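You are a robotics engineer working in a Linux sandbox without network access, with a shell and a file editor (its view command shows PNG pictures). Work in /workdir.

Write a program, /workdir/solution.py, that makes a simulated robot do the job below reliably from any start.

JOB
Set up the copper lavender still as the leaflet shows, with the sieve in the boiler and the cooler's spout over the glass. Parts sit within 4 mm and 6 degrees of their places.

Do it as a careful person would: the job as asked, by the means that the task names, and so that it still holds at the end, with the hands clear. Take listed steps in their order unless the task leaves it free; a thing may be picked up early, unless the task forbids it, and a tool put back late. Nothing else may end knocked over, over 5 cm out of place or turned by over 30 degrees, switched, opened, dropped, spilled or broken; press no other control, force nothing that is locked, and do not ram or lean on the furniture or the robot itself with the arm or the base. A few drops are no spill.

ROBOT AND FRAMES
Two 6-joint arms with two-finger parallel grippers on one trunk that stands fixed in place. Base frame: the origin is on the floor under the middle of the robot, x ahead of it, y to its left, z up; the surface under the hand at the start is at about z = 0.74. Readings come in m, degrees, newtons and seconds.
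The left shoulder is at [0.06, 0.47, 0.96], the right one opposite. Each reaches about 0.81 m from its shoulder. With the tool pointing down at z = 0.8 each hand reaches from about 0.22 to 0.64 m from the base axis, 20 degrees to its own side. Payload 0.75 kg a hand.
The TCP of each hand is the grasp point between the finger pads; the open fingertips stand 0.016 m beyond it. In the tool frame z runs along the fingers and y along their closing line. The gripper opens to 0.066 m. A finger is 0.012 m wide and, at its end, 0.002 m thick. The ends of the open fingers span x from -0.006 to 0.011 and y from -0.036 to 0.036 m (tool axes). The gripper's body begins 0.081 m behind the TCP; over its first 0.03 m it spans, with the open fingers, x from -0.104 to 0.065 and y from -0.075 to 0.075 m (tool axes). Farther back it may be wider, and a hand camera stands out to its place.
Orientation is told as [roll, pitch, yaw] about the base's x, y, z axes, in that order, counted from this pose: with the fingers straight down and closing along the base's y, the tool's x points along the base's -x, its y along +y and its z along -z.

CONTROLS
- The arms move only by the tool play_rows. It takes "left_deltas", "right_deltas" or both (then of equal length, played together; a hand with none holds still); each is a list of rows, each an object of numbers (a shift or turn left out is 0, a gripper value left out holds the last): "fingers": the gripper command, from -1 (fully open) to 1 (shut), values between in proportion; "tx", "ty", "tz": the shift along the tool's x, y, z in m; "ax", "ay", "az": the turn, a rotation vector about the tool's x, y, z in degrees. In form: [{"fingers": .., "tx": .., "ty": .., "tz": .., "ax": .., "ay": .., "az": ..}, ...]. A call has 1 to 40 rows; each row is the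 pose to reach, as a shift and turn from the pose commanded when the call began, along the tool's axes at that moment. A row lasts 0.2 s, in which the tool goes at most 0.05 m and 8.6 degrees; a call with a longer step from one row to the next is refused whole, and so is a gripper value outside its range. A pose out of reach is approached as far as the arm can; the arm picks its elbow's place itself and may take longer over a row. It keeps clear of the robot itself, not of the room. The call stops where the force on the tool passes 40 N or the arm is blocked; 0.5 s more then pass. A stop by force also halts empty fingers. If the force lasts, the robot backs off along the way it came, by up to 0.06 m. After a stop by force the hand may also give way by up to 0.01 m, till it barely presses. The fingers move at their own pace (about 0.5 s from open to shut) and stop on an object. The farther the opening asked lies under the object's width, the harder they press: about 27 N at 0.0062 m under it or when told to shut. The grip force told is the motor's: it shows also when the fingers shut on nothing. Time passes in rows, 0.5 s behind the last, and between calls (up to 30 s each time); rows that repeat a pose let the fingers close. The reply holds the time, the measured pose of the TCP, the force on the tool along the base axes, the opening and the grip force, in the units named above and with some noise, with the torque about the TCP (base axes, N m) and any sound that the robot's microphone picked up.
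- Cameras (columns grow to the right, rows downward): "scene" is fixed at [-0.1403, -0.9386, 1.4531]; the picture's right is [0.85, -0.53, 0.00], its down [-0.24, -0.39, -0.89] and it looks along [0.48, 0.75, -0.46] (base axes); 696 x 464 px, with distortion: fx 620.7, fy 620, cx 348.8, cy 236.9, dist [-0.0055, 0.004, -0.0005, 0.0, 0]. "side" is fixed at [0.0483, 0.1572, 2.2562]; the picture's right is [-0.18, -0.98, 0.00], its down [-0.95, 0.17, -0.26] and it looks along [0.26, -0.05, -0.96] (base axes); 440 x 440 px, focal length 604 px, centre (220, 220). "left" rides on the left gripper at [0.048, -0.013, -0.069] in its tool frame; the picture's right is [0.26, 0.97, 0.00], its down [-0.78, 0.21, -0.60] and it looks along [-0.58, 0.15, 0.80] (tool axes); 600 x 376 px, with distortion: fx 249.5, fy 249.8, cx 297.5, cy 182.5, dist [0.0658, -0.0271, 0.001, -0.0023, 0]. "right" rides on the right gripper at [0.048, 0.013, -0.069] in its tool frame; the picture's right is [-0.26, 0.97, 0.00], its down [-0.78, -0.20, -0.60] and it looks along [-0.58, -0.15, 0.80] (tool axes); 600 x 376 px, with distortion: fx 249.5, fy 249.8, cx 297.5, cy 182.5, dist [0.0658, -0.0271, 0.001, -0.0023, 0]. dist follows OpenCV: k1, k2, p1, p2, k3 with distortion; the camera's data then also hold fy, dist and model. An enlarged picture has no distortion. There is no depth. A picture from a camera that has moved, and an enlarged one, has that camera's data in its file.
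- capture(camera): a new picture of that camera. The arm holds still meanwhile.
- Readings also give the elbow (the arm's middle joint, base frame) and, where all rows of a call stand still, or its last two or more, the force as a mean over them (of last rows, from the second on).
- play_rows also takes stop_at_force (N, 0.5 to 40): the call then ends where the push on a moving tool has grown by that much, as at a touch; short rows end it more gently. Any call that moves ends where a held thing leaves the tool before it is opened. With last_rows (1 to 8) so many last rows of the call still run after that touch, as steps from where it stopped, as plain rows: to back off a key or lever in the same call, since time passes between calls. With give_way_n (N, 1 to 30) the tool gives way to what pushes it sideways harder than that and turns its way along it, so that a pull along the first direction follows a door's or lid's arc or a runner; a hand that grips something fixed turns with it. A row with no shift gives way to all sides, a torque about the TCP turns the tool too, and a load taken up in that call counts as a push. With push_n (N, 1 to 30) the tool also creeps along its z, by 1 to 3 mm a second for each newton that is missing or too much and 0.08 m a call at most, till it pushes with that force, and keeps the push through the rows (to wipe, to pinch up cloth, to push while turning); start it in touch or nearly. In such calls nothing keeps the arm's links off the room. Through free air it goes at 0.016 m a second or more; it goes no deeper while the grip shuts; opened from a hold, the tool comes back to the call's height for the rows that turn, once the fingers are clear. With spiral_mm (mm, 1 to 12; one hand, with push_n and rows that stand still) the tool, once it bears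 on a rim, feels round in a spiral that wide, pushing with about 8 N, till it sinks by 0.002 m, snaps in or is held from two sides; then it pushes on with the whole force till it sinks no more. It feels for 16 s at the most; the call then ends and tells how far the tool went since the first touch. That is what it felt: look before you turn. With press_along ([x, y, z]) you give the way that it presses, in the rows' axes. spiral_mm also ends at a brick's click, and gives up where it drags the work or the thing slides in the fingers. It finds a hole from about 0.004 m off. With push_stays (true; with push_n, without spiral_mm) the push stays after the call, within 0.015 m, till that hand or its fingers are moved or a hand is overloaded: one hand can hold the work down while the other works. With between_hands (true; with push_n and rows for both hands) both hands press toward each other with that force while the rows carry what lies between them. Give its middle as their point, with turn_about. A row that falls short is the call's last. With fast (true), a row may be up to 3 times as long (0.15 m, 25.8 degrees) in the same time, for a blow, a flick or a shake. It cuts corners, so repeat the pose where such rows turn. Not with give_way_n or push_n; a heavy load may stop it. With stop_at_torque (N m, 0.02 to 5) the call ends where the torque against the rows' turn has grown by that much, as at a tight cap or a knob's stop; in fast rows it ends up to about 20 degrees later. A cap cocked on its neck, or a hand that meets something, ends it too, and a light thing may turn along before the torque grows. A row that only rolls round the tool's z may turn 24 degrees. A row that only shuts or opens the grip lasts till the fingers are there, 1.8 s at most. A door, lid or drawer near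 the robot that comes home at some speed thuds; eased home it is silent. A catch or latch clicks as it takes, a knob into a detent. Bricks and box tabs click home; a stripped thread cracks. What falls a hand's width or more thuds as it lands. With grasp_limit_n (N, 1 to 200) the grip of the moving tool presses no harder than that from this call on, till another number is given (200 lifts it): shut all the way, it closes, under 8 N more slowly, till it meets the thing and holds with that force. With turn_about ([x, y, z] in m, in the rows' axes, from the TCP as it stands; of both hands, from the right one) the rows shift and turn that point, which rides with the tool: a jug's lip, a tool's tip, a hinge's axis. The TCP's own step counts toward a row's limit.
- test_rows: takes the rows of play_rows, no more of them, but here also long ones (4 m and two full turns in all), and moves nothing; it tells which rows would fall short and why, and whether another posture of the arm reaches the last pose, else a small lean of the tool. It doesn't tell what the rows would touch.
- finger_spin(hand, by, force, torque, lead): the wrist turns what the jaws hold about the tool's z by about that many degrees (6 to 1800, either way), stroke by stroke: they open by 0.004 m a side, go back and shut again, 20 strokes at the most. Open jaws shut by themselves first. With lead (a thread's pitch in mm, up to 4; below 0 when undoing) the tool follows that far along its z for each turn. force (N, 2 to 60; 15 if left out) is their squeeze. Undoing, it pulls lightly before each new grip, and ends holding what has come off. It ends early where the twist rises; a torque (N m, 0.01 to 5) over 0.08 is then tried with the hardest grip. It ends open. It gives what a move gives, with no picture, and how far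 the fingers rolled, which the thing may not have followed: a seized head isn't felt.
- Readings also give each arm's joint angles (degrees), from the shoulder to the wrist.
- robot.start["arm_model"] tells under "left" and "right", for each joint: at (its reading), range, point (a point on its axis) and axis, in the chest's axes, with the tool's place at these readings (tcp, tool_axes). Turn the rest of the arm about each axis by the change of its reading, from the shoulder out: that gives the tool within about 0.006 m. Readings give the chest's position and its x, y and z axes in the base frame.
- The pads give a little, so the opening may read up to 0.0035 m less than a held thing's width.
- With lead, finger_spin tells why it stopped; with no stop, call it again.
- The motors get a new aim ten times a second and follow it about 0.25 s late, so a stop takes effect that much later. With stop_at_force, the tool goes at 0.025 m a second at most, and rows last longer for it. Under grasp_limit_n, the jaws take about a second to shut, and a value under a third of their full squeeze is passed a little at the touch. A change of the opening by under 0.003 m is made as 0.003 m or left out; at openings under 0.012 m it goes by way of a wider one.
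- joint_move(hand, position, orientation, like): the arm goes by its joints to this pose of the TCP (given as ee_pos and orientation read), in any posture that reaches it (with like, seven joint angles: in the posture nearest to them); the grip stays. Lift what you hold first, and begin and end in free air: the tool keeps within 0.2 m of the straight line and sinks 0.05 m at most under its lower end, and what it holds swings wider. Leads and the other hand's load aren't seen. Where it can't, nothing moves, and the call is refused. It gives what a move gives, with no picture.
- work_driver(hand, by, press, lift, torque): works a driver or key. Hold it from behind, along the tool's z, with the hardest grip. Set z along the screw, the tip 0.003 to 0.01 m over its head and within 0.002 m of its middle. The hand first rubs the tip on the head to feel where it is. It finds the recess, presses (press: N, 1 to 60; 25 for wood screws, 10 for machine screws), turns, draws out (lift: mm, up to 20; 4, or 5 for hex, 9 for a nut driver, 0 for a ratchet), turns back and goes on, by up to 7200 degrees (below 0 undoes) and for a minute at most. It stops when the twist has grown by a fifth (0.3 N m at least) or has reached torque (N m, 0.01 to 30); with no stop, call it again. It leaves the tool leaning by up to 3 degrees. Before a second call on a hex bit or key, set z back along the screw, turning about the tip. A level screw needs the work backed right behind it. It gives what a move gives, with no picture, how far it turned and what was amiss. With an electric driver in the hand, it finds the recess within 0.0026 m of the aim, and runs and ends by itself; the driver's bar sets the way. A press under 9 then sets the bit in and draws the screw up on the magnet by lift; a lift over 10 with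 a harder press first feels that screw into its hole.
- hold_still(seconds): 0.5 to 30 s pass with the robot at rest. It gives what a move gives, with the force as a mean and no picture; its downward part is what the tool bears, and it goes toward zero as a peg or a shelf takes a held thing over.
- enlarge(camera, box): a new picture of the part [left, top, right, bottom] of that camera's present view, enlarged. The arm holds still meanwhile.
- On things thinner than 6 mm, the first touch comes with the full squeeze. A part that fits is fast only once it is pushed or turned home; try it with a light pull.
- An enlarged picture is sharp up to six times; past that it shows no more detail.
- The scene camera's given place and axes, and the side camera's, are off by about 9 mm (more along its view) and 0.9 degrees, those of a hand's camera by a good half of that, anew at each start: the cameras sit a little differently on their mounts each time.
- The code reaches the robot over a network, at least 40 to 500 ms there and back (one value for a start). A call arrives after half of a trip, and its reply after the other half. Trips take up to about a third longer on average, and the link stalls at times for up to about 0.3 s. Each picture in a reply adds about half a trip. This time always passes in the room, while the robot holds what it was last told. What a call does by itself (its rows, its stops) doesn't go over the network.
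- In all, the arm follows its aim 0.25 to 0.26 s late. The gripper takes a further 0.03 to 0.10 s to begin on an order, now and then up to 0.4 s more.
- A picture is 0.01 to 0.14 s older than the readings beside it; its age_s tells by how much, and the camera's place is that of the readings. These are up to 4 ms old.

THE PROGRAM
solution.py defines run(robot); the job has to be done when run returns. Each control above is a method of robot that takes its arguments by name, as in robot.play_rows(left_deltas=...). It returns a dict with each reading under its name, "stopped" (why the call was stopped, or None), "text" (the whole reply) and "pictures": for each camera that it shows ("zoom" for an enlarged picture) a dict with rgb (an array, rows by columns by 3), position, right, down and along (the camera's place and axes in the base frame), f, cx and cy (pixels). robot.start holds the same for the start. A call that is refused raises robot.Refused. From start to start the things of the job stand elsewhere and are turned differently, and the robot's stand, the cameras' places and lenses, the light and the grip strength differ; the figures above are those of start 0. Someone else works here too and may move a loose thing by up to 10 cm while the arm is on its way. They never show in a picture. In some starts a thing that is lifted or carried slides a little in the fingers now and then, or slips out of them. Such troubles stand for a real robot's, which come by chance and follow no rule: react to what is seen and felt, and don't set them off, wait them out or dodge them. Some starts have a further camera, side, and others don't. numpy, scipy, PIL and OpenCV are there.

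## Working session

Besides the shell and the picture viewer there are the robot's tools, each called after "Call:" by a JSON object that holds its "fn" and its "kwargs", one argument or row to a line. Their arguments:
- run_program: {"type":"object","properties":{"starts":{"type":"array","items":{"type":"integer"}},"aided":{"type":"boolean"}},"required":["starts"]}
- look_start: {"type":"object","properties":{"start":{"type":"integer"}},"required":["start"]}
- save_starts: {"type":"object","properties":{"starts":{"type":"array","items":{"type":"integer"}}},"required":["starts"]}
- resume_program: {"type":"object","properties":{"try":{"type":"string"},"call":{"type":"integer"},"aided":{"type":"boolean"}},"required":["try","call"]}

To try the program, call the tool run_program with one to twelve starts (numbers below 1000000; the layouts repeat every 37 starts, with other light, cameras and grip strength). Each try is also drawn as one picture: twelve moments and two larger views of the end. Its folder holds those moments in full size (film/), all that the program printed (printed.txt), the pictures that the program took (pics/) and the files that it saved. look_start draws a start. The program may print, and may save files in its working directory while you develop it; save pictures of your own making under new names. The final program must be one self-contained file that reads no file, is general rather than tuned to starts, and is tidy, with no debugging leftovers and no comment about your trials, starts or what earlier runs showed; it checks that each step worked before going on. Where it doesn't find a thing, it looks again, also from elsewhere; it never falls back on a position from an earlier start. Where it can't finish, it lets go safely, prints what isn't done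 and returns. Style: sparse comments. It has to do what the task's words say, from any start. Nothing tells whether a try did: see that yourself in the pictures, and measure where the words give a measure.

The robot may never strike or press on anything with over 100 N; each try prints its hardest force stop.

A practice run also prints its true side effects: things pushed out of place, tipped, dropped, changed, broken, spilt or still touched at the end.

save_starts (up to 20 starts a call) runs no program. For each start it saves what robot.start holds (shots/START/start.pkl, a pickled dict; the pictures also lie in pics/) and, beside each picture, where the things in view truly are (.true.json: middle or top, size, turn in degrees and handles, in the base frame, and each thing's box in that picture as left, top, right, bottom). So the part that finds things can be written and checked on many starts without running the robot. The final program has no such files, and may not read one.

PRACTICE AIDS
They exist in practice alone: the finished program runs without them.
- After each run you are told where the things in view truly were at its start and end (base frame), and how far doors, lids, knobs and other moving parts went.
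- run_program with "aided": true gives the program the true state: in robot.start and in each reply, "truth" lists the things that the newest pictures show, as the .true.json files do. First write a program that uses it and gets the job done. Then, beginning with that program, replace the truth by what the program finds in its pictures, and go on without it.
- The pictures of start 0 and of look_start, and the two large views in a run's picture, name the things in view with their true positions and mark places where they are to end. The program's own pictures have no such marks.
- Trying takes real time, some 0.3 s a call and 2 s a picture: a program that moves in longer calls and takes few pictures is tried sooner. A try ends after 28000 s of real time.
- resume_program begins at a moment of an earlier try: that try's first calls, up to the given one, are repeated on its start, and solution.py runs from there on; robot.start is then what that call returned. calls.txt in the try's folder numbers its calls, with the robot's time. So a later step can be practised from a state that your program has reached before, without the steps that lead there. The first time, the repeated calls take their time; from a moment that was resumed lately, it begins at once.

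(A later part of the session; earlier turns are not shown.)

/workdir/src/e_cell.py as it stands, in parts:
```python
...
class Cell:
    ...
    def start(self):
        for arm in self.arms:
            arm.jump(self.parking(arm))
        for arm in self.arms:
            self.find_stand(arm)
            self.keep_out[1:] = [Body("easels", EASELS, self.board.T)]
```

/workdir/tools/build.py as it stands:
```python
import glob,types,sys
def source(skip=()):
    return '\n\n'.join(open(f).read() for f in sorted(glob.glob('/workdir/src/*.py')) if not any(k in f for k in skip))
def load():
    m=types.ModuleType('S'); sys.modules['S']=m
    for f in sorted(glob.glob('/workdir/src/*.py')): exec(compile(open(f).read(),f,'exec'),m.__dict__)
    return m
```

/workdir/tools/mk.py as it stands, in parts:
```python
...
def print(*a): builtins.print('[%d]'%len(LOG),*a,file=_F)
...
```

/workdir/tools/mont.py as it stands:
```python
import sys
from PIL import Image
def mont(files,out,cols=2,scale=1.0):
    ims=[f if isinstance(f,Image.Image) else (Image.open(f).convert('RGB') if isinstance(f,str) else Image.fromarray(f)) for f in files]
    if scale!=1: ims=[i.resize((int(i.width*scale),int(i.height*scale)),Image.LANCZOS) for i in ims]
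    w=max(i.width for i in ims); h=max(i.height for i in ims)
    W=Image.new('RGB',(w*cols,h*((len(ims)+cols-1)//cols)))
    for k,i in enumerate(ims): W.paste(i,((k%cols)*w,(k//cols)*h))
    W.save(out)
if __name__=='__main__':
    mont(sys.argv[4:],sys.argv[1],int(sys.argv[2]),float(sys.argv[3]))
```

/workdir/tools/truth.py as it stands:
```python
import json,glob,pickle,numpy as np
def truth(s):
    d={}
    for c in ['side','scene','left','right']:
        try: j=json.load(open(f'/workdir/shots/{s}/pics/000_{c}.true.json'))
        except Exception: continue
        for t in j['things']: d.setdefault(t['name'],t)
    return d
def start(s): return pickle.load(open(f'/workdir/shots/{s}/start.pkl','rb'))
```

View /workdir/view/a.png

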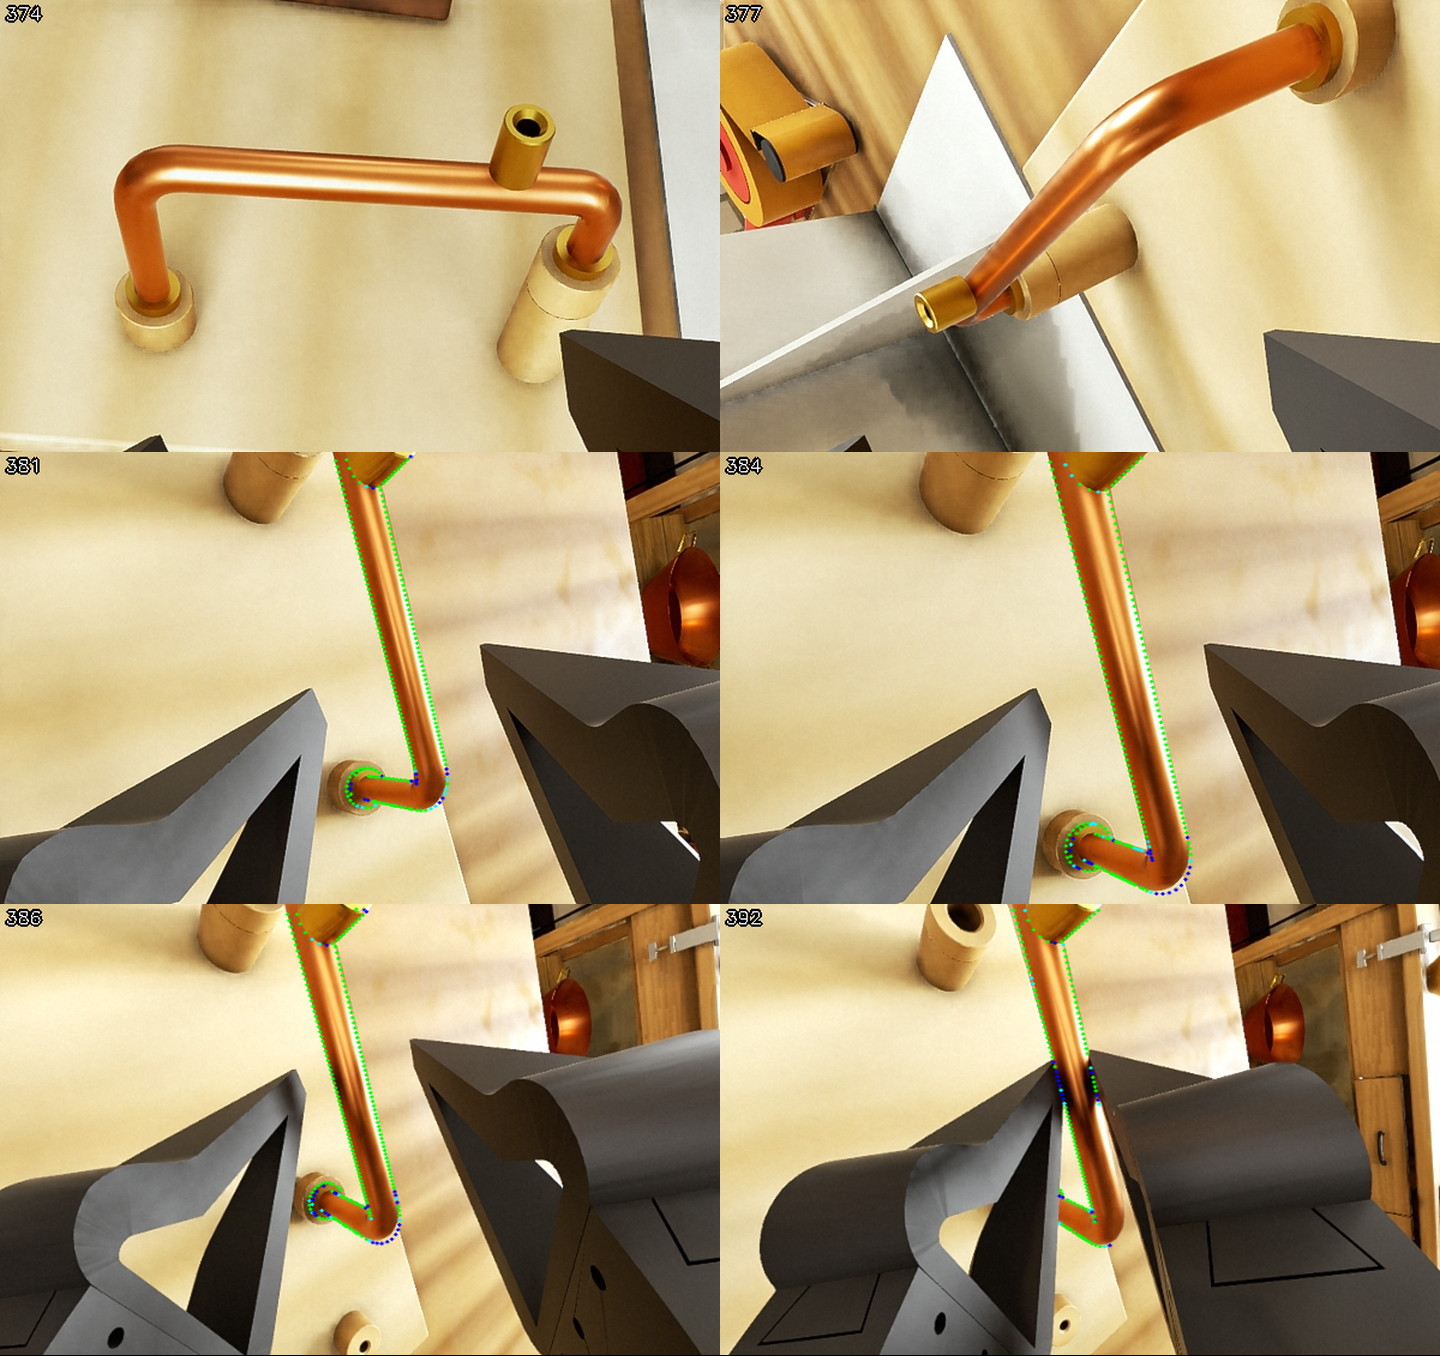

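```bash
cd /workdir; cat runs/009_start0/printed.txt | cut -c1-140 | head -30; cd tools; python - <<'E'
from dev import *
st=start(0)
for j,r in zip(st['arm_model']['right']['at'],st['arm_model']['right']['range']): print(j,r)
E
```

```text
[41.4 50.  53.6] [42.  50.4 54. ] [ -0.8  -2.3 -10.7  -0.9   1.1  -0.1] 9.8
[44.4 44.  56.6] [45.  44.6 56.9] [ -1.1  -2.7 -11.8  -0.9   1.2  -0.1] 10.9
[47.4 38.  59.6] [48.1 38.4 60. ] [ -0.8  -2.2 -11.9  -0.9   1.2  -0.1] 12.1
[49.4 34.  61.6] [49.8 35.  61.7] [ -1.4  -2.5 -11.6  -0.9   1.1  -0.1] 13.4
[50.9 31.  63.1] [51.3 32.2 63.1] [ -1.3  -2.4 -12.4  -0.9   1.2  -0.1] 14.6
[52.4 28.  64.6] [52.8 28.9 64.7] [ -0.9  -1.9 -11.7  -0.9   1.1  -0.1] 15.8
[53.9 25.  66.1] [54.4 25.9 66.2] [ -0.8  -1.9 -12.1  -0.9   1.1   0. ] 16.9
[55.4 22.  67.6] [55.3 23.9 67.1] [ -0.9  -1.9 -11.2  -0.8   1.    0. ] 18.1
[56.9 19.  69.1] [57.1 20.6 68.8] [ -0.5  -1.9 -12.   -0.8   1.    0. ] 19.3
[58.4 16.  70.6] [57.8 19.1 69.5] [ -0.7  -2.  -11.7  -0.8   1.    0. ] 20.5
[59.9 13.  72.1] [59.2 16.2 70.9] [ -0.7  -1.4 -11.4  -0.8   0.9   0. ] 21.7
[58.4 16.  70.6] [59.2 16.2 70.9] [ -0.2  -1.2 -11.4  -0.8   0.9   0. ] 22.8
[55.4 22.  67.6] [57.8 22.2 67.9] [  0.1  -1.  -30.6  -1.7   2.2   0. ] 24.0
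[52.4 28.  64.6] [55.1 27.8 65.1] [  0.2  -1.  -32.2  -1.7   2.5   0. ] 25.2
[49.4 34.  61.6] [52. 34. 62.] [ -0.1  -1.2 -31.   -1.7   2.4   0. ] 26.4
[46.4 40.  58.6] [48.8 40.2 58.9] [ -0.7  -1.5 -30.1  -1.7   2.4   0. ] 27.6
[41.4 50.  53.6] [43.9 49.9 54.1] [ -0.4  -1.3 -28.4  -1.6   2.3  -0. ] 28.8
j [49.4 34.  61.6] [49.8 35.  61.6]
j [52.4 28.  64.6] [52.7 29.3 64.5]
j [55.4 22.  67.6] [56.1 23.  67.8]
j [58.4 16.  70.6] [58.3 18.2 69.9]
60.63 [-175.0, 175.0]
17.0 [-104.0, 70.0]
0.0 [0.0, 0.0]
63.22 [2.0, 178.0]
0.05 [-175.0, 175.0]
100.63 [-105.0, 126.0]
60.37 [-175.0, 175.0]
```

```bash
cd /workdir; ls; wc -l src/*.py tools/*.py; ls runs | tail -30
```

```text
__pycache__
pics
runs
shots
solution.py
src
start0
tools
view
   313 src/a_geom.py
   145 src/b_shapes.py
   266 src/c_vision.py
   137 src/c_wfind.py
   261 src/d_arm.py
   203 src/e_cell.py
   179 src/f_locate.py
   181 src/g_plan.py
   127 src/h_handle.py
     7 tools/build.py
    17 tools/cal1.py
    38 tools/dev.py
    31 tools/errmodel.py
    12 tools/f1.py
    45 tools/f2.py
    10 tools/f3.py
    16 tools/fake.py
    12 tools/fing.py
    26 tools/handdata.py
    20 tools/head0.py
    18 tools/kin0.py
    22 tools/l1.py
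    16 tools/l2.py
     6 tools/l3.py
     9 tools/l4.py
    12 tools/m1.py
    23 tools/m2.py
    25 tools/mk.py
   138 tools/modelfit.py
    11 tools/mont.py
    21 tools/n1.py
    34 tools/plant.py
    12 tools/r1.py
    16 tools/r2.py
    61 tools/replay.py
    22 tools/s1.py
    17 tools/s2.py
    15 tools/spec0.py
    29 tools/spec1.py
    15 tools/spec2.py
    30 tools/spec3.py
    33 tools/surv.py
    13 tools/t1.py
    28 tools/t2.py
    18 tools/t3.py
     9 tools/truth.py
    15 tools/x1.py
    16 tools/x2.py
    16 tools/x3.py
    21 tools/x4.py
    16 tools/x5.py
    20 tools/zooms.py
  2803 total
003_start0
004_start0
005_start0
005_start15
005_start19
005_start2
005_start27
005_start8
006_start0
006_start12
006_start5
007_start0
007_start5
008_start0
008_start5
009_start0
010_start11
010_start15
010_start16
010_start2
010_start27
010_start28
010_start3
010_start36
010_start4
010_start7
011_start0
011_start12
011_start5
```

```bash
cd /workdir; cat src/a_geom.py src/b_shapes.py
```

```text
import math

import cv2
import numpy as np
from scipy.spatial import ConvexHull, cKDTree
from scipy.spatial.transform import Rotation

MM = 1e-3
DEG = math.pi / 180
EX, EY, EZ = np.eye(3)


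# ---------------------------------------------------------------- poses

def unit(v):
    v = np.asarray(v, float)
    return v / np.maximum(np.linalg.norm(v, axis=-1, keepdims=True), 1e-12)


def norm(v):
    return np.linalg.norm(v, axis=-1)


def turn(v):
    return Rotation.from_rotvec(v).as_matrix()


def turn_of(R):
    return Rotation.from_matrix(R[..., :3, :3]).as_rotvec()


def pose(p=(0, 0, 0), R=np.eye(3)):
    p, R = np.asarray(p, float), np.asarray(R, float)
    T = np.zeros(np.broadcast_shapes(p.shape[:-1], R.shape[:-2]) + (4, 4))
    T[..., :3, :3], T[..., :3, 3], T[..., 3, 3] = R, p, 1
    return T


def inverse(T):
    Rt = np.swapaxes(T[..., :3, :3], -1, -2)
    return pose(-(Rt @ T[..., :3, 3:])[..., 0], Rt)


def carry(T, P):
    """Points P moved by the pose (or each of the poses) T."""
    P = np.asarray(P, float)
    if P.ndim == 1:
        return T[..., :3, :3] @ P + T[..., :3, 3]
    return P @ np.swapaxes(T[..., :3, :3], -1, -2) + T[..., None, :3, 3]


def shifted(T, v):
    return pose(v) @ T


def nudged(T, d, pivot=np.zeros(3)):
    """T shifted by d[:3] and turned by d[3:] about its own point `pivot`."""
    R = turn(d[3:]) @ T[:3, :3]
    return pose(carry(T, pivot) + d[:3] - R @ pivot, R)


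def difference(A, B, pivot=np.zeros(3)):
    """The nudge that takes B to A."""
    return np.r_[carry(A, pivot) - carry(B, pivot), turn_of(A[:3, :3] @ B[:3, :3].T)]


def swing(a, b):
    """The smallest rotation that takes direction a to direction b."""
    c = np.cross(a, b)
    if norm(c) < 1e-9 and a @ b < 0:
        return turn(math.pi * unit(np.cross(a, EX if abs(a[0]) < 0.9 else EY)))
    return turn(unit(c) * math.atan2(norm(c), a @ b))


def angle(a, b):
    return np.arctan2(norm(np.cross(a, b)), (a * b).sum(-1))


def grid(*axes):
    """Every combination of the values, as one flat array for each axis."""
    return [g.ravel() for g in np.meshgrid(*axes, indexing="ij")]


# ---------------------------------------------------------------- solids
# outline() gives edge points, their tangents and outward normals, and which of them
# are outer contours; blocks() tells which sight lines are cut; pieces() gives convex
# clouds of points that together cover the solid.

class Turned:
    """A solid of revolution. Profile in mm, anticlockwise; a third entry 0 marks a blended corner."""

    def __init__(self, profile, at=(0, 0, 0), paint=None, drawn=True, step=1.5):
        self.at, self.paint, self.drawn = np.array(at) * MM, paint, drawn
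        self.a = a = np.array([p[:2] for p in profile], float) * MM
        self.e = e = np.roll(a, -1, 0) - a
        self.n = n = unit(np.c_[e[:, 1], -e[:, 0]])
        self.centre = self.at + EZ * (a[:, 1].max() + a[:, 1].min()) / 2
        self.radius = norm(a - [0, self.centre[2] - self.at[2]]).max()
        rings, walls = [], []
        for i, p in enumerate(profile):
            if p[0] > 0:
                k = max(10, int(2 * math.pi * round(p[0]) / step / 1.5))
                sharp = p[2] if len(p) > 2 else 1
                rings += [(i, 2 * math.pi * (j + 0.37 * i) / k, sharp) for j in range(k)]
            if abs(n[i, 0]) > 0.1 and a[i, 0] + e[i, 0] / 2 > 1e-6:
                k = int(norm(e[i]) / MM / step + 0.3)
                walls += [(i, (j + 0.5) / k, side) for j in range(k) for side in (-1, 1)]
        self.rings, self.walls = np.array(rings), np.array(walls).reshape(-1, 3)
        self.table = None

    def lift(self, rz, phi):
        return np.c_[rz[:, 0] * np.cos(phi), rz[:, 0] * np.sin(phi), rz[:, 1]]

    def outline(self, eye):
        eye = eye - self.at
        i, phi, sharp = self.rings[:, 0].astype(int), self.rings[:, 1], self.rings[:, 2] > 0
        P = self.lift(self.a[i], phi)
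        n1, n2 = self.lift(self.n[i - 1], phi), self.lift(self.n[i], phi)
        f1, f2 = ((eye - P) * n1).sum(1) > 0, ((eye - P) * n2).sum(1) > 0
        convex = (self.n[i - 1] * self.e[i]).sum(1) < 0
        rim = (f1 != f2) & convex
        ok = rim | (f1 & f2 & sharp)
        D = np.c_[-np.sin(phi), np.cos(phi), 0 * phi]
        j = self.walls[:, 0].astype(int)
        rz, n = self.a[j] + self.walls[:, 1:2] * self.e[j], self.n[j]
        c = (n[:, 0] * rz[:, 0] - n[:, 1] * (eye[2] - rz[:, 1])) / (n[:, 0] * math.hypot(*eye[:2]) + 1e-12)
        psi = math.atan2(eye[1], eye[0]) + self.walls[:, 2] * np.arccos(np.clip(c, -1, 1))
        seen = (np.abs(c) < 0.97) & (n[:, 0] > 0)
        return (np.r_[P, self.lift(rz, psi)] + self.at, np.r_[D, unit(self.lift(self.e[j], psi))],
                np.r_[unit(n1 + n2), self.lift(n, psi)], np.r_[rim, seen], np.r_[ok, seen])

    def blocks(self, P, eye):
        o, d = P - self.at, eye - P
        nr, nz = self.n[:, 0] + 1e-4 * (self.n[:, 0] == 0), self.n[:, 1]
        g = (nr * self.a[:, 0] + nz * self.a[:, 1]) - np.outer(o[:, 2], nz)
        h = np.outer(d[:, 2], nz)
        A = np.outer((d[:, :2] ** 2).sum(1), nr ** 2) - h * h
        B = np.outer((o[:, :2] * d[:, :2]).sum(1), nr ** 2) + g * h
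        C = np.outer((o[:, :2] ** 2).sum(1), nr ** 2) - g * g
        disc = B * B - A * C
        root, hit = np.sqrt(np.maximum(disc, 0)), False
        for sign in (-1, 1):
            t = (-B + sign * root) / (A + 1e-30)
            r, z = (g - h * t) / nr, o[:, 2:] + d[:, 2:] * t
            s = ((r - self.a[:, 0]) * self.e[:, 0] + (z - self.a[:, 1]) * self.e[:, 1]) / (self.e ** 2).sum(1)
            hit = hit | ((disc > 0) & (t > 0) & (t < 1) & (s >= 0) & (s <= 1) & (r > 1e-6))
        return hit.any(1)

    def distance(self, P):
        cell, pad = 0.4 * MM, 80 * MM
        low = self.a[:, 1].min() - pad
        if self.table is None:
            r, z = np.meshgrid(np.arange(0, self.a[:, 0].max() + pad, cell),
                               np.arange(low, self.a[:, 1].max() + pad, cell), indexing="ij")
            gap, inside = np.full(r.shape, 1.0), np.zeros(r.shape, bool)
            for (r0, z0), (er, ez) in zip(self.a, self.e):
                if r0 + er / 2 > 1e-6:
                    s = np.clip(((r - r0) * er + (z - z0) * ez) / (er * er + ez * ez), 0, 1)
                    gap = np.minimum(gap, np.hypot(r - r0 - s * er, z - z0 - s * ez))
                    inside ^= ((z0 > z) != (z0 + ez > z)) & (r < r0 + er * (z - z0) / (ez or 1))
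            self.table = np.where(inside, -gap, gap).astype(np.float32)
        Q = P - self.at
        i = np.minimum(np.hypot(Q[:, 0], Q[:, 1]) / cell + 0.5, self.table.shape[0] - 1)
        j = np.clip((Q[:, 2] - low) / cell + 0.5, 0, self.table.shape[1] - 1)
        return self.table[i.astype(int), j.astype(int)]

    def skin(self, step):
        rz = np.concatenate([a + np.outer(np.arange(k) / k, e) for a, e in zip(self.a, self.e)
                             for k in [int(norm(e) / step) + 1] if a[0] + e[0] / 2 > 1e-6])
        counts = (2 * math.pi * rz[:, 0] / step).astype(int) + 1
        phi = np.concatenate([2 * math.pi * np.arange(k) / k for k in counts])
        return self.lift(np.repeat(rz, counts, 0), phi) + self.at

    def pieces(self):
        phi = np.tile(np.arange(0, 360, 15) * DEG, 2)
        return [self.lift(np.repeat([a, a + e], 24, 0), phi) + self.at for a, e in zip(self.a, self.e)]


class Pipe:
    """A round tube along a line of points (mm)."""

    def __init__(self, points, r, paint=None, drawn=True, step=1.5):
        points = np.array(points, float)
        s = np.r_[0, np.cumsum(norm(np.diff(points, axis=0)))]
        at = np.linspace(0, s[-1], int(round(s[-1] / step / 2)) * 2 + 1)
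        self.line = np.stack([np.interp(at, s, c) for c in points.T], 1) * MM
        self.along = unit(np.gradient(self.line, axis=0))
        self.r, self.paint, self.drawn = r * MM, paint, drawn
        self.beads = self.line[::max(1, int(0.7 * r / step))]
        self.centre = (self.line.max(0) + self.line.min(0)) / 2
        self.radius = norm(self.line - self.centre).max() + self.r

    def outline(self, eye):
        v = eye - self.line
        across = v - self.along * (v * self.along).sum(1, keepdims=True)
        c = np.minimum(self.r / norm(across), 1)[:, None]
        side = unit(np.cross(self.along, across)) * np.sqrt(1 - c * c)
        N = np.r_[unit(across) * c + side, unit(across) * c - side]
        ok = np.tile(norm(across) > 0.4 * norm(v), 2)
        return np.tile(self.line, (2, 1)) + self.r * N, np.tile(self.along, (2, 1)), N, ok, ok

    def blocks(self, P, eye):
        d, b = unit(P - eye), self.beads - eye
        t = d @ b.T
        return (((b * b).sum(1) - t * t < self.r ** 2) & (t > 0) & (t < norm(P - eye)[:, None])).any(1)

    def distance(self, P):
        d2 = [((self.beads ** 2).sum(1) - 2 * Q @ self.beads.T).min(1) for Q in np.array_split(P, len(P) // 4000 + 1)]
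        return np.sqrt(np.maximum(np.concatenate(d2) + (P * P).sum(1), 0)) - self.r

    def skin(self, step):
        k = max(1, int(step / norm(self.line[1] - self.line[0])))
        line, along = self.line[::k], self.along[::k]
        u = unit(np.cross(along, unit([0.31, 0.83, 0.46])))
        v = np.cross(along, u)
        return np.concatenate([line + self.r * (u * math.cos(a) + v * math.sin(a))
                               for a in np.arange(0, 360, 60) * DEG])

    def pieces(self):
        rings = np.swapaxes(self.skin(0.006).reshape(6, -1, 3), 0, 1)
        return [np.r_[a, b] for a, b in zip(rings, rings[1:])]


class Hull:
    """The convex hull of some corners (mm)."""

    def __init__(self, corners, paint=None, drawn=True, step=3.0):
        self.corners = V = np.array(corners, float) * MM
        self.paint, self.drawn = paint, drawn
        hull = ConvexHull(V)
        self.faces = hull.simplices
        self.planes = np.unique(hull.equations.round(7), axis=0)
        self.centre = (V.max(0) + V.min(0)) / 2
        self.radius = norm(V - self.centre).max()
        rows = []
        for f, others in enumerate(hull.neighbors if drawn else []):
            for k, g in enumerate(others):
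                n1, n2 = hull.equations[f, :3], hull.equations[g, :3]
                if f < g and n1 @ n2 < 0.999:
                    a, b = V[np.delete(hull.simplices[f], k)]
                    m = int(norm(b - a) / MM / step) + 1
                    rows += [np.r_[a + (b - a) * (j + 0.5) / m, unit(b - a), n1, n2] for j in range(m)]
        self.edges = np.array(rows).reshape(-1, 4, 3).transpose(1, 0, 2)

    def outline(self, eye):
        P, D, n1, n2 = self.edges
        f1, f2 = ((eye - P) * n1).sum(1) > 0, ((eye - P) * n2).sum(1) > 0
        return P, D, unit(n1 + n2), f1 != f2, (f1 != f2) | (f1 & f2 & ((n1 * n2).sum(1) < 0.8))

    def blocks(self, P, eye):
        g = P @ self.planes[:, :3].T + self.planes[:, 3]
        h = (eye - P) @ self.planes[:, :3].T + 1e-15
        t = -g / h
        enter, leave = np.where(h < 0, t, 0).max(1), np.where(h > 0, t, 1).min(1)
        return np.maximum(enter, 0) < np.minimum(leave, 1)

    def distance(self, P):
        return (P @ self.planes[:, :3].T + self.planes[:, 3]).max(1)

    def skin(self, step):
        out = []
        for a, b, c in self.corners[self.faces]:
            k = int(max(norm(b - a), norm(c - a), norm(c - b)) / step * 2) + 1
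            i, j = np.nonzero(np.add.outer(np.arange(k + 1), np.arange(k + 1)) <= k)
            out.append(a + np.outer(i / k, b - a) + np.outer(j / k, c - a))
        return np.r_[self.corners, thinned(np.concatenate(out), step)]

    def pieces(self):
        return [self.skin(self.radius / 2)]


def box(xs, ys, zs, **kw):
    return Hull([(x, y, z) for x in xs for y in ys for z in zs], **kw)


def thinned(P, step):
    return P[np.unique(np.round(P / step).astype(int), axis=0, return_index=True)[1]]


class Shape:
    def __init__(self, *solids):
        self.solids = solids
        self.skins, self.sketches = {}, {}
        P = self.skin(max(0.005, max(s.radius for s in solids) / 8))
        self.low, self.high = P.min(0), P.max(0)
        self.centre = (self.low + self.high) / 2
        self.radius = norm(P - self.centre).max() + MM
        self.corners = thinned(P[ConvexHull(P).vertices], 0.005)

    def blocks(self, P, eye):
        out = np.zeros(len(P), bool)
        d = P - eye
        length = norm(d)
        for s in self.solids:
            c = s.centre - eye
            t = np.clip(d @ c / length ** 2, 0, 1)
            near = (norm(d * t[:, None] - c) < s.radius) & ~out
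            if near.any():
                out[near] = s.blocks(P[near], eye)
        return out

    def distance(self, P, far=0.05):
        out = np.full(len(P), far)
        for s in self.solids:
            near = ((P - s.centre) ** 2).sum(1) < (s.radius + far) ** 2
            if near.any():
                out[near] = np.minimum(out[near], s.distance(P[near]))
        return out

    def skin(self, step):
        if step not in self.skins:
            self.skins[step] = np.concatenate([s.skin(step) for s in self.solids])
        return self.skins[step]
# ---------------------------------------------------------------- the kit (mm)

TABLE_Z = 0.74
TRIPOD, PEDESTAL, GLASS_RING = (18, 65), (18, -70), (-40, -70)


def placed(x, y, z, yaw=0):
    return pose(np.array([x, y, z]) * MM, turn(EZ * yaw * DEG))


def arc(x, z, r, start, end):
    return [(x + r * math.cos(a), 0, z + r * math.sin(a)) for a in np.linspace(start, end, 7) * DEG]


def post(r, top, at):
    return Turned([(0, 12), (r, 12), (r, top), (0, top)], (*at, 0))


def leg(a):
    x, y = math.cos(a * DEG), math.sin(a * DEG)
    return Pipe([(TRIPOD[0] + r * x, TRIPOD[1] + r * y, z) for r, z in ((42.2, 62), (49.7, 17))], 2.75)


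def plug(x, z):
    return Turned([(0, 0), (4.5, 0), (6, 1.5), (6, 12), (9, 12), (9, 15.8), (0, 15.8)], (x, 0, z))


def helix():
    t = np.linspace(0, 5.9, 150)
    return Pipe(np.c_[19 * np.cos(2 * math.pi * t), 19 * np.sin(2 * math.pi * t), 7.4 + 8.7 * t], 2.35, step=2)


BOARD = Shape(box((-159.8, 159.8), (-339.8, 339.8), (0.2, 11.8), step=5),
              post(12.8, 26, (-20, -290)), post(12.8, 64, (115, -290)), post(11.8, 28, (-110, -285)))
STAND = Shape(
    box((-74.6, 74.6), (-129.6, 129.6), (0.4, 15.6)), leg(0), leg(110), leg(-110),
    Turned([(21.8, 16), (25.8, 16, 0), (25.8, 20), (23.2, 20), (21.8, 18.5, 0)], (*TRIPOD, 0)),
    Turned([(18.8, 16), (22.8, 16, 0), (22.8, 20), (20.3, 20), (18.8, 18.5, 0)], (*GLASS_RING, 0)),
    Turned([(33.7, 62.3), (43.8, 62.3), (43.8, 68.1), (35.7, 68.1), (33.7, 66.1)], (*TRIPOD, 0)),
    Turned([(0, 16), (15.9, 16), (6.8, 24), (6.8, 76), (30.8, 76), (30.8, 87.2), (28.7, 87.2), (26.7, 85.2),
            (26.7, 81), (0, 81)], (*PEDESTAL, 0)))
STAND_ON_BOARD = placed(10, 0, 12)
NECK_ON_POSTS = placed(-20, -290, 14)
EASELS = Shape(Hull([(x, y, z) for x, z in ((176, 0), (215, 285), (450, 285), (450, 0)) for y in (-520, 620)],
                    drawn=False))


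class Kind:
    """A part: it sits at `seat` on the thing named `on`, `depth` deep, is clear of all when raised by `clear`,
    and balances about `balance`. Each grip is (radius, middle, axis, how far along the fingers it lies, cost)."""

    def __init__(self, solids, on, seat, depth, balance, grips, round=True, clear=0):
        self.shape, self.on, self.seat = Shape(*solids), on, seat
        self.depth, self.clear = depth * MM, max(depth, clear) * MM
        self.balance, self.grips, self.round = np.array(balance) * MM, grips, round


def girth(r, z, reach=9, cost=0.0):
    return r, (0, 0, z), EZ, reach, cost


KIT = {
    "spirit burner": Kind(
        [Turned([(0, 0), (20, 0), (21, 1), (21, 18), (16, 23), (6, 23), (5, 28), (2.8, 28), (2.2, 34), (0, 34)])],
        "stand", placed(*TRIPOD, 16), 4, (0, 0, 11),
        [girth(21, 11), girth(5.5, 26.5, 14, 0.5), girth(2.6, 31.5, 13.5, 2.0)], clear=52),
    "collecting glass": Kind(
        [Turned([(0, 0), (17, 0), (18, 1.5), (18, 48), (15, 48), (15, 4), (0, 4)])],
        "stand", placed(*GLASS_RING, 16), 4, (0, 0, 21), [girth(18, 36), girth(18, 24, cost=0.3)]),
    "boiler": Kind(
        [Turned([(0, 0), (31, 0), (33, 2), (33, 4), (40.2, 6.9, 0), (43.6, 13, 0), (43.6, 27, 0), (40.1, 38.2, 0),
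                 (27.9, 46.3), (27.9, 64.2), (25.5, 64.2), (24.1, 62.5), (24.1, 50.2), (18, 50.2), (18, 47, 0),
                 (30, 30, 0), (30, 5, 0), (0, 5)])],
        "stand", placed(*TRIPOD, 64), 4, (0, 0, 27), [girth(28, 56, 11)]),
    "sieve": Kind(
        [Turned([(0, 0), (21.6, 0), (22.9, 1.5), (22.9, 2.8), (2.9, 2.8), (2.9, 19), (5, 19), (6.5, 20.6),
                 (6.5, 32, 0), (5, 33.8), (0, 33.8)])],
        "boiler", placed(0, 0, 50), 14, (0, 0, 9), [girth(6.5, 26.5, 10)]),
    "column": Kind(
        [Turned([(21.4, 0), (22, 0), (23.4, 1.6), (23.4, 8), (27.8, 8), (27.8, 24), (28.4, 27, 0), (27.8, 30),
                 (27.8, 46.1), (25.5, 46.1), (24.1, 44.4), (24.1, 8.2), (21.4, 8.2)])],
        "boiler", placed(0, 0, 56), 8, (0, 0, 23), [girth(28, 34), girth(28, 23, cost=0.3)], clear=28),
    "onion head": Kind(
        [Turned([(0, 8.2), (21.6, 8.2), (21.6, 0), (22, 0), (23.4, 1.4), (23.4, 8), (27.8, 8), (27.8, 11.2, 0),
                 (31.1, 18.3, 0), (31.1, 26, 0), (25.2, 35.8, 0), (14.7, 42, 0), (10.8, 44.3), (10.8, 60.2),
                 (8.6, 60.2), (6.6, 58.2), (6.6, 44.3), (0, 44.3)])],
        "column", placed(0, 0, 38), 8, (0, 0, 24), [girth(11, 52.5, 10), girth(31, 22, 11, 2.5)]),
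    "cooler": Kind(
        [Turned([(0, 0), (24.5, 0), (25.9, 1.4), (25.9, 69.8), (26.8, 70.9, 0), (26.1, 72.2), (23.8, 72.2),
                 (22.6, 70.4), (22.6, 4), (0, 4)]),
         Pipe([(24, 0, 15.7), (43.5, 0, 14.1), (48, 0, 9.4), (49.7, 0, 1.9)], 2.4)],
        "stand", placed(*PEDESTAL, 81, 180), 6, (1, 0, 32), [girth(26, 58), girth(26, 40, cost=0.4)], round=False),
    "cooling coil": Kind(
        [Turned([(0, 0), (20.1, 0), (21.3, 1.8), (21.3, 4), (3.8, 4), (3.8, 65.5), (8.7, 65.5, 0), (10.85, 68.4, 0),
                 (10.85, 78.6), (10.85, 94.3), (8.5, 94.3), (6.6, 92.2), (6.6, 78.2), (0, 78.2)]), helix()],
        "cooler", placed(0, 0, 4), 68, (0, 0, 42), [girth(11, 84), girth(21.3, 42, cost=0.8)]),
    "swan neck": Kind(
        [Pipe([(0, 0, 15)] + arc(12.5, 55.7, 12.5, 180, 93) + arc(127, 66.5, 8, 93, 0) + [(135, 0, 53)], 5.4),
         plug(0, 0), plug(135, 38),
         Turned([(0, 79), (6.6, 79, 0), (6.6, 96), (4.6, 96), (3.2, 94.2), (3.2, 80), (0, 80)], (105, 0, 0))],
        "cooling coil", None, 12, (62, 0, 60),
        [(5.4, (x, 0, 67.6 + 0.054 * x), unit([1, 0, 0.054]), 8, cost) for x, cost in ((62, 0), (44, 1), (80, 1))],
        round=False),
    "thermometer": Kind(
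        [Turned([(0, 0), (1, 0), (2.5, 2.5), (2.5, 14), (14, 14), (15, 15.2), (15, 24.6, 0), (14.1, 26.1), (0, 26.1)])],
        "swan neck", placed(105, 0, 82), 14, (0, 0, 19), [girth(15, 20, 11)]),
}


# ---------------------------------------------------------------- the hand (mm, tool axes)

FULL_OPENING = 0.066
PAD_X = 4.0
FINGER_SECTIONS = [(16, (-0.7, 9.2), (0.05, 1.8)), (-40, (-20.8, 20.5), (5.6, 26.4))]


def finger(side):
    blade = [(x, side * y, z) for z, xs, ys in FINGER_SECTIONS for x in xs for y in ys]
    root = [(x, side * y, z) for x, z in ((-22, -39), (21.5, -39), (29, -49), (29, -57), (22, -72), (-30, -72))
            for y in (4, 32)]
    return Shape(Hull(blade, step=1.0), Hull(root, drawn=False))


def finger_points(side):
    out = []
    for back in (0, 3, 6, 10, 14, 19, 24, 30, 36, 43, 50, 58, 67, 77):
        x0, x1 = -0.7 - 0.36 * back, 9.2 + 0.29 * back
        y0, y1 = 0.1 * back, min(1.8 + 0.44 * back, 30)
        out += [(x0 + a * (x1 - x0), side * (y0 + b * (y1 - y0)), 16 - back, 0)
                for a in (0, 0.5, 1) for b in (0, 0.5, 1) if (a, b) != (0.5, 0.5)]
    return np.array(out) * MM


FINGERS = {side: finger(side) for side in (-1, 1)}
FINGER_BALLS = {side: finger_points(side) for side in (-1, 1)}
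PALM_BALLS = np.array(
    [(x, y, -90, 17) for x in (-12, 14) for y in range(-66, 67, 22)]
    + [(x, y, z, 15) for x in (38, 57) for y in (-15, 15) for z in (-77, -95)]
    + [(x, y, z, 17) for x in (-42, -70, -97) for y in (-14, 14) for z in (-102, -126)]
    + [(0, 0, z, 44) for z in (-125, -150, -175, -200)]) * MM


def hand_balls(opening):
    """Balls (x, y, z, radius) that fill the hand."""
    return np.concatenate([PALM_BALLS] + [b + [0, side * opening / 2, 0, 0] for side, b in FINGER_BALLS.items()])
```

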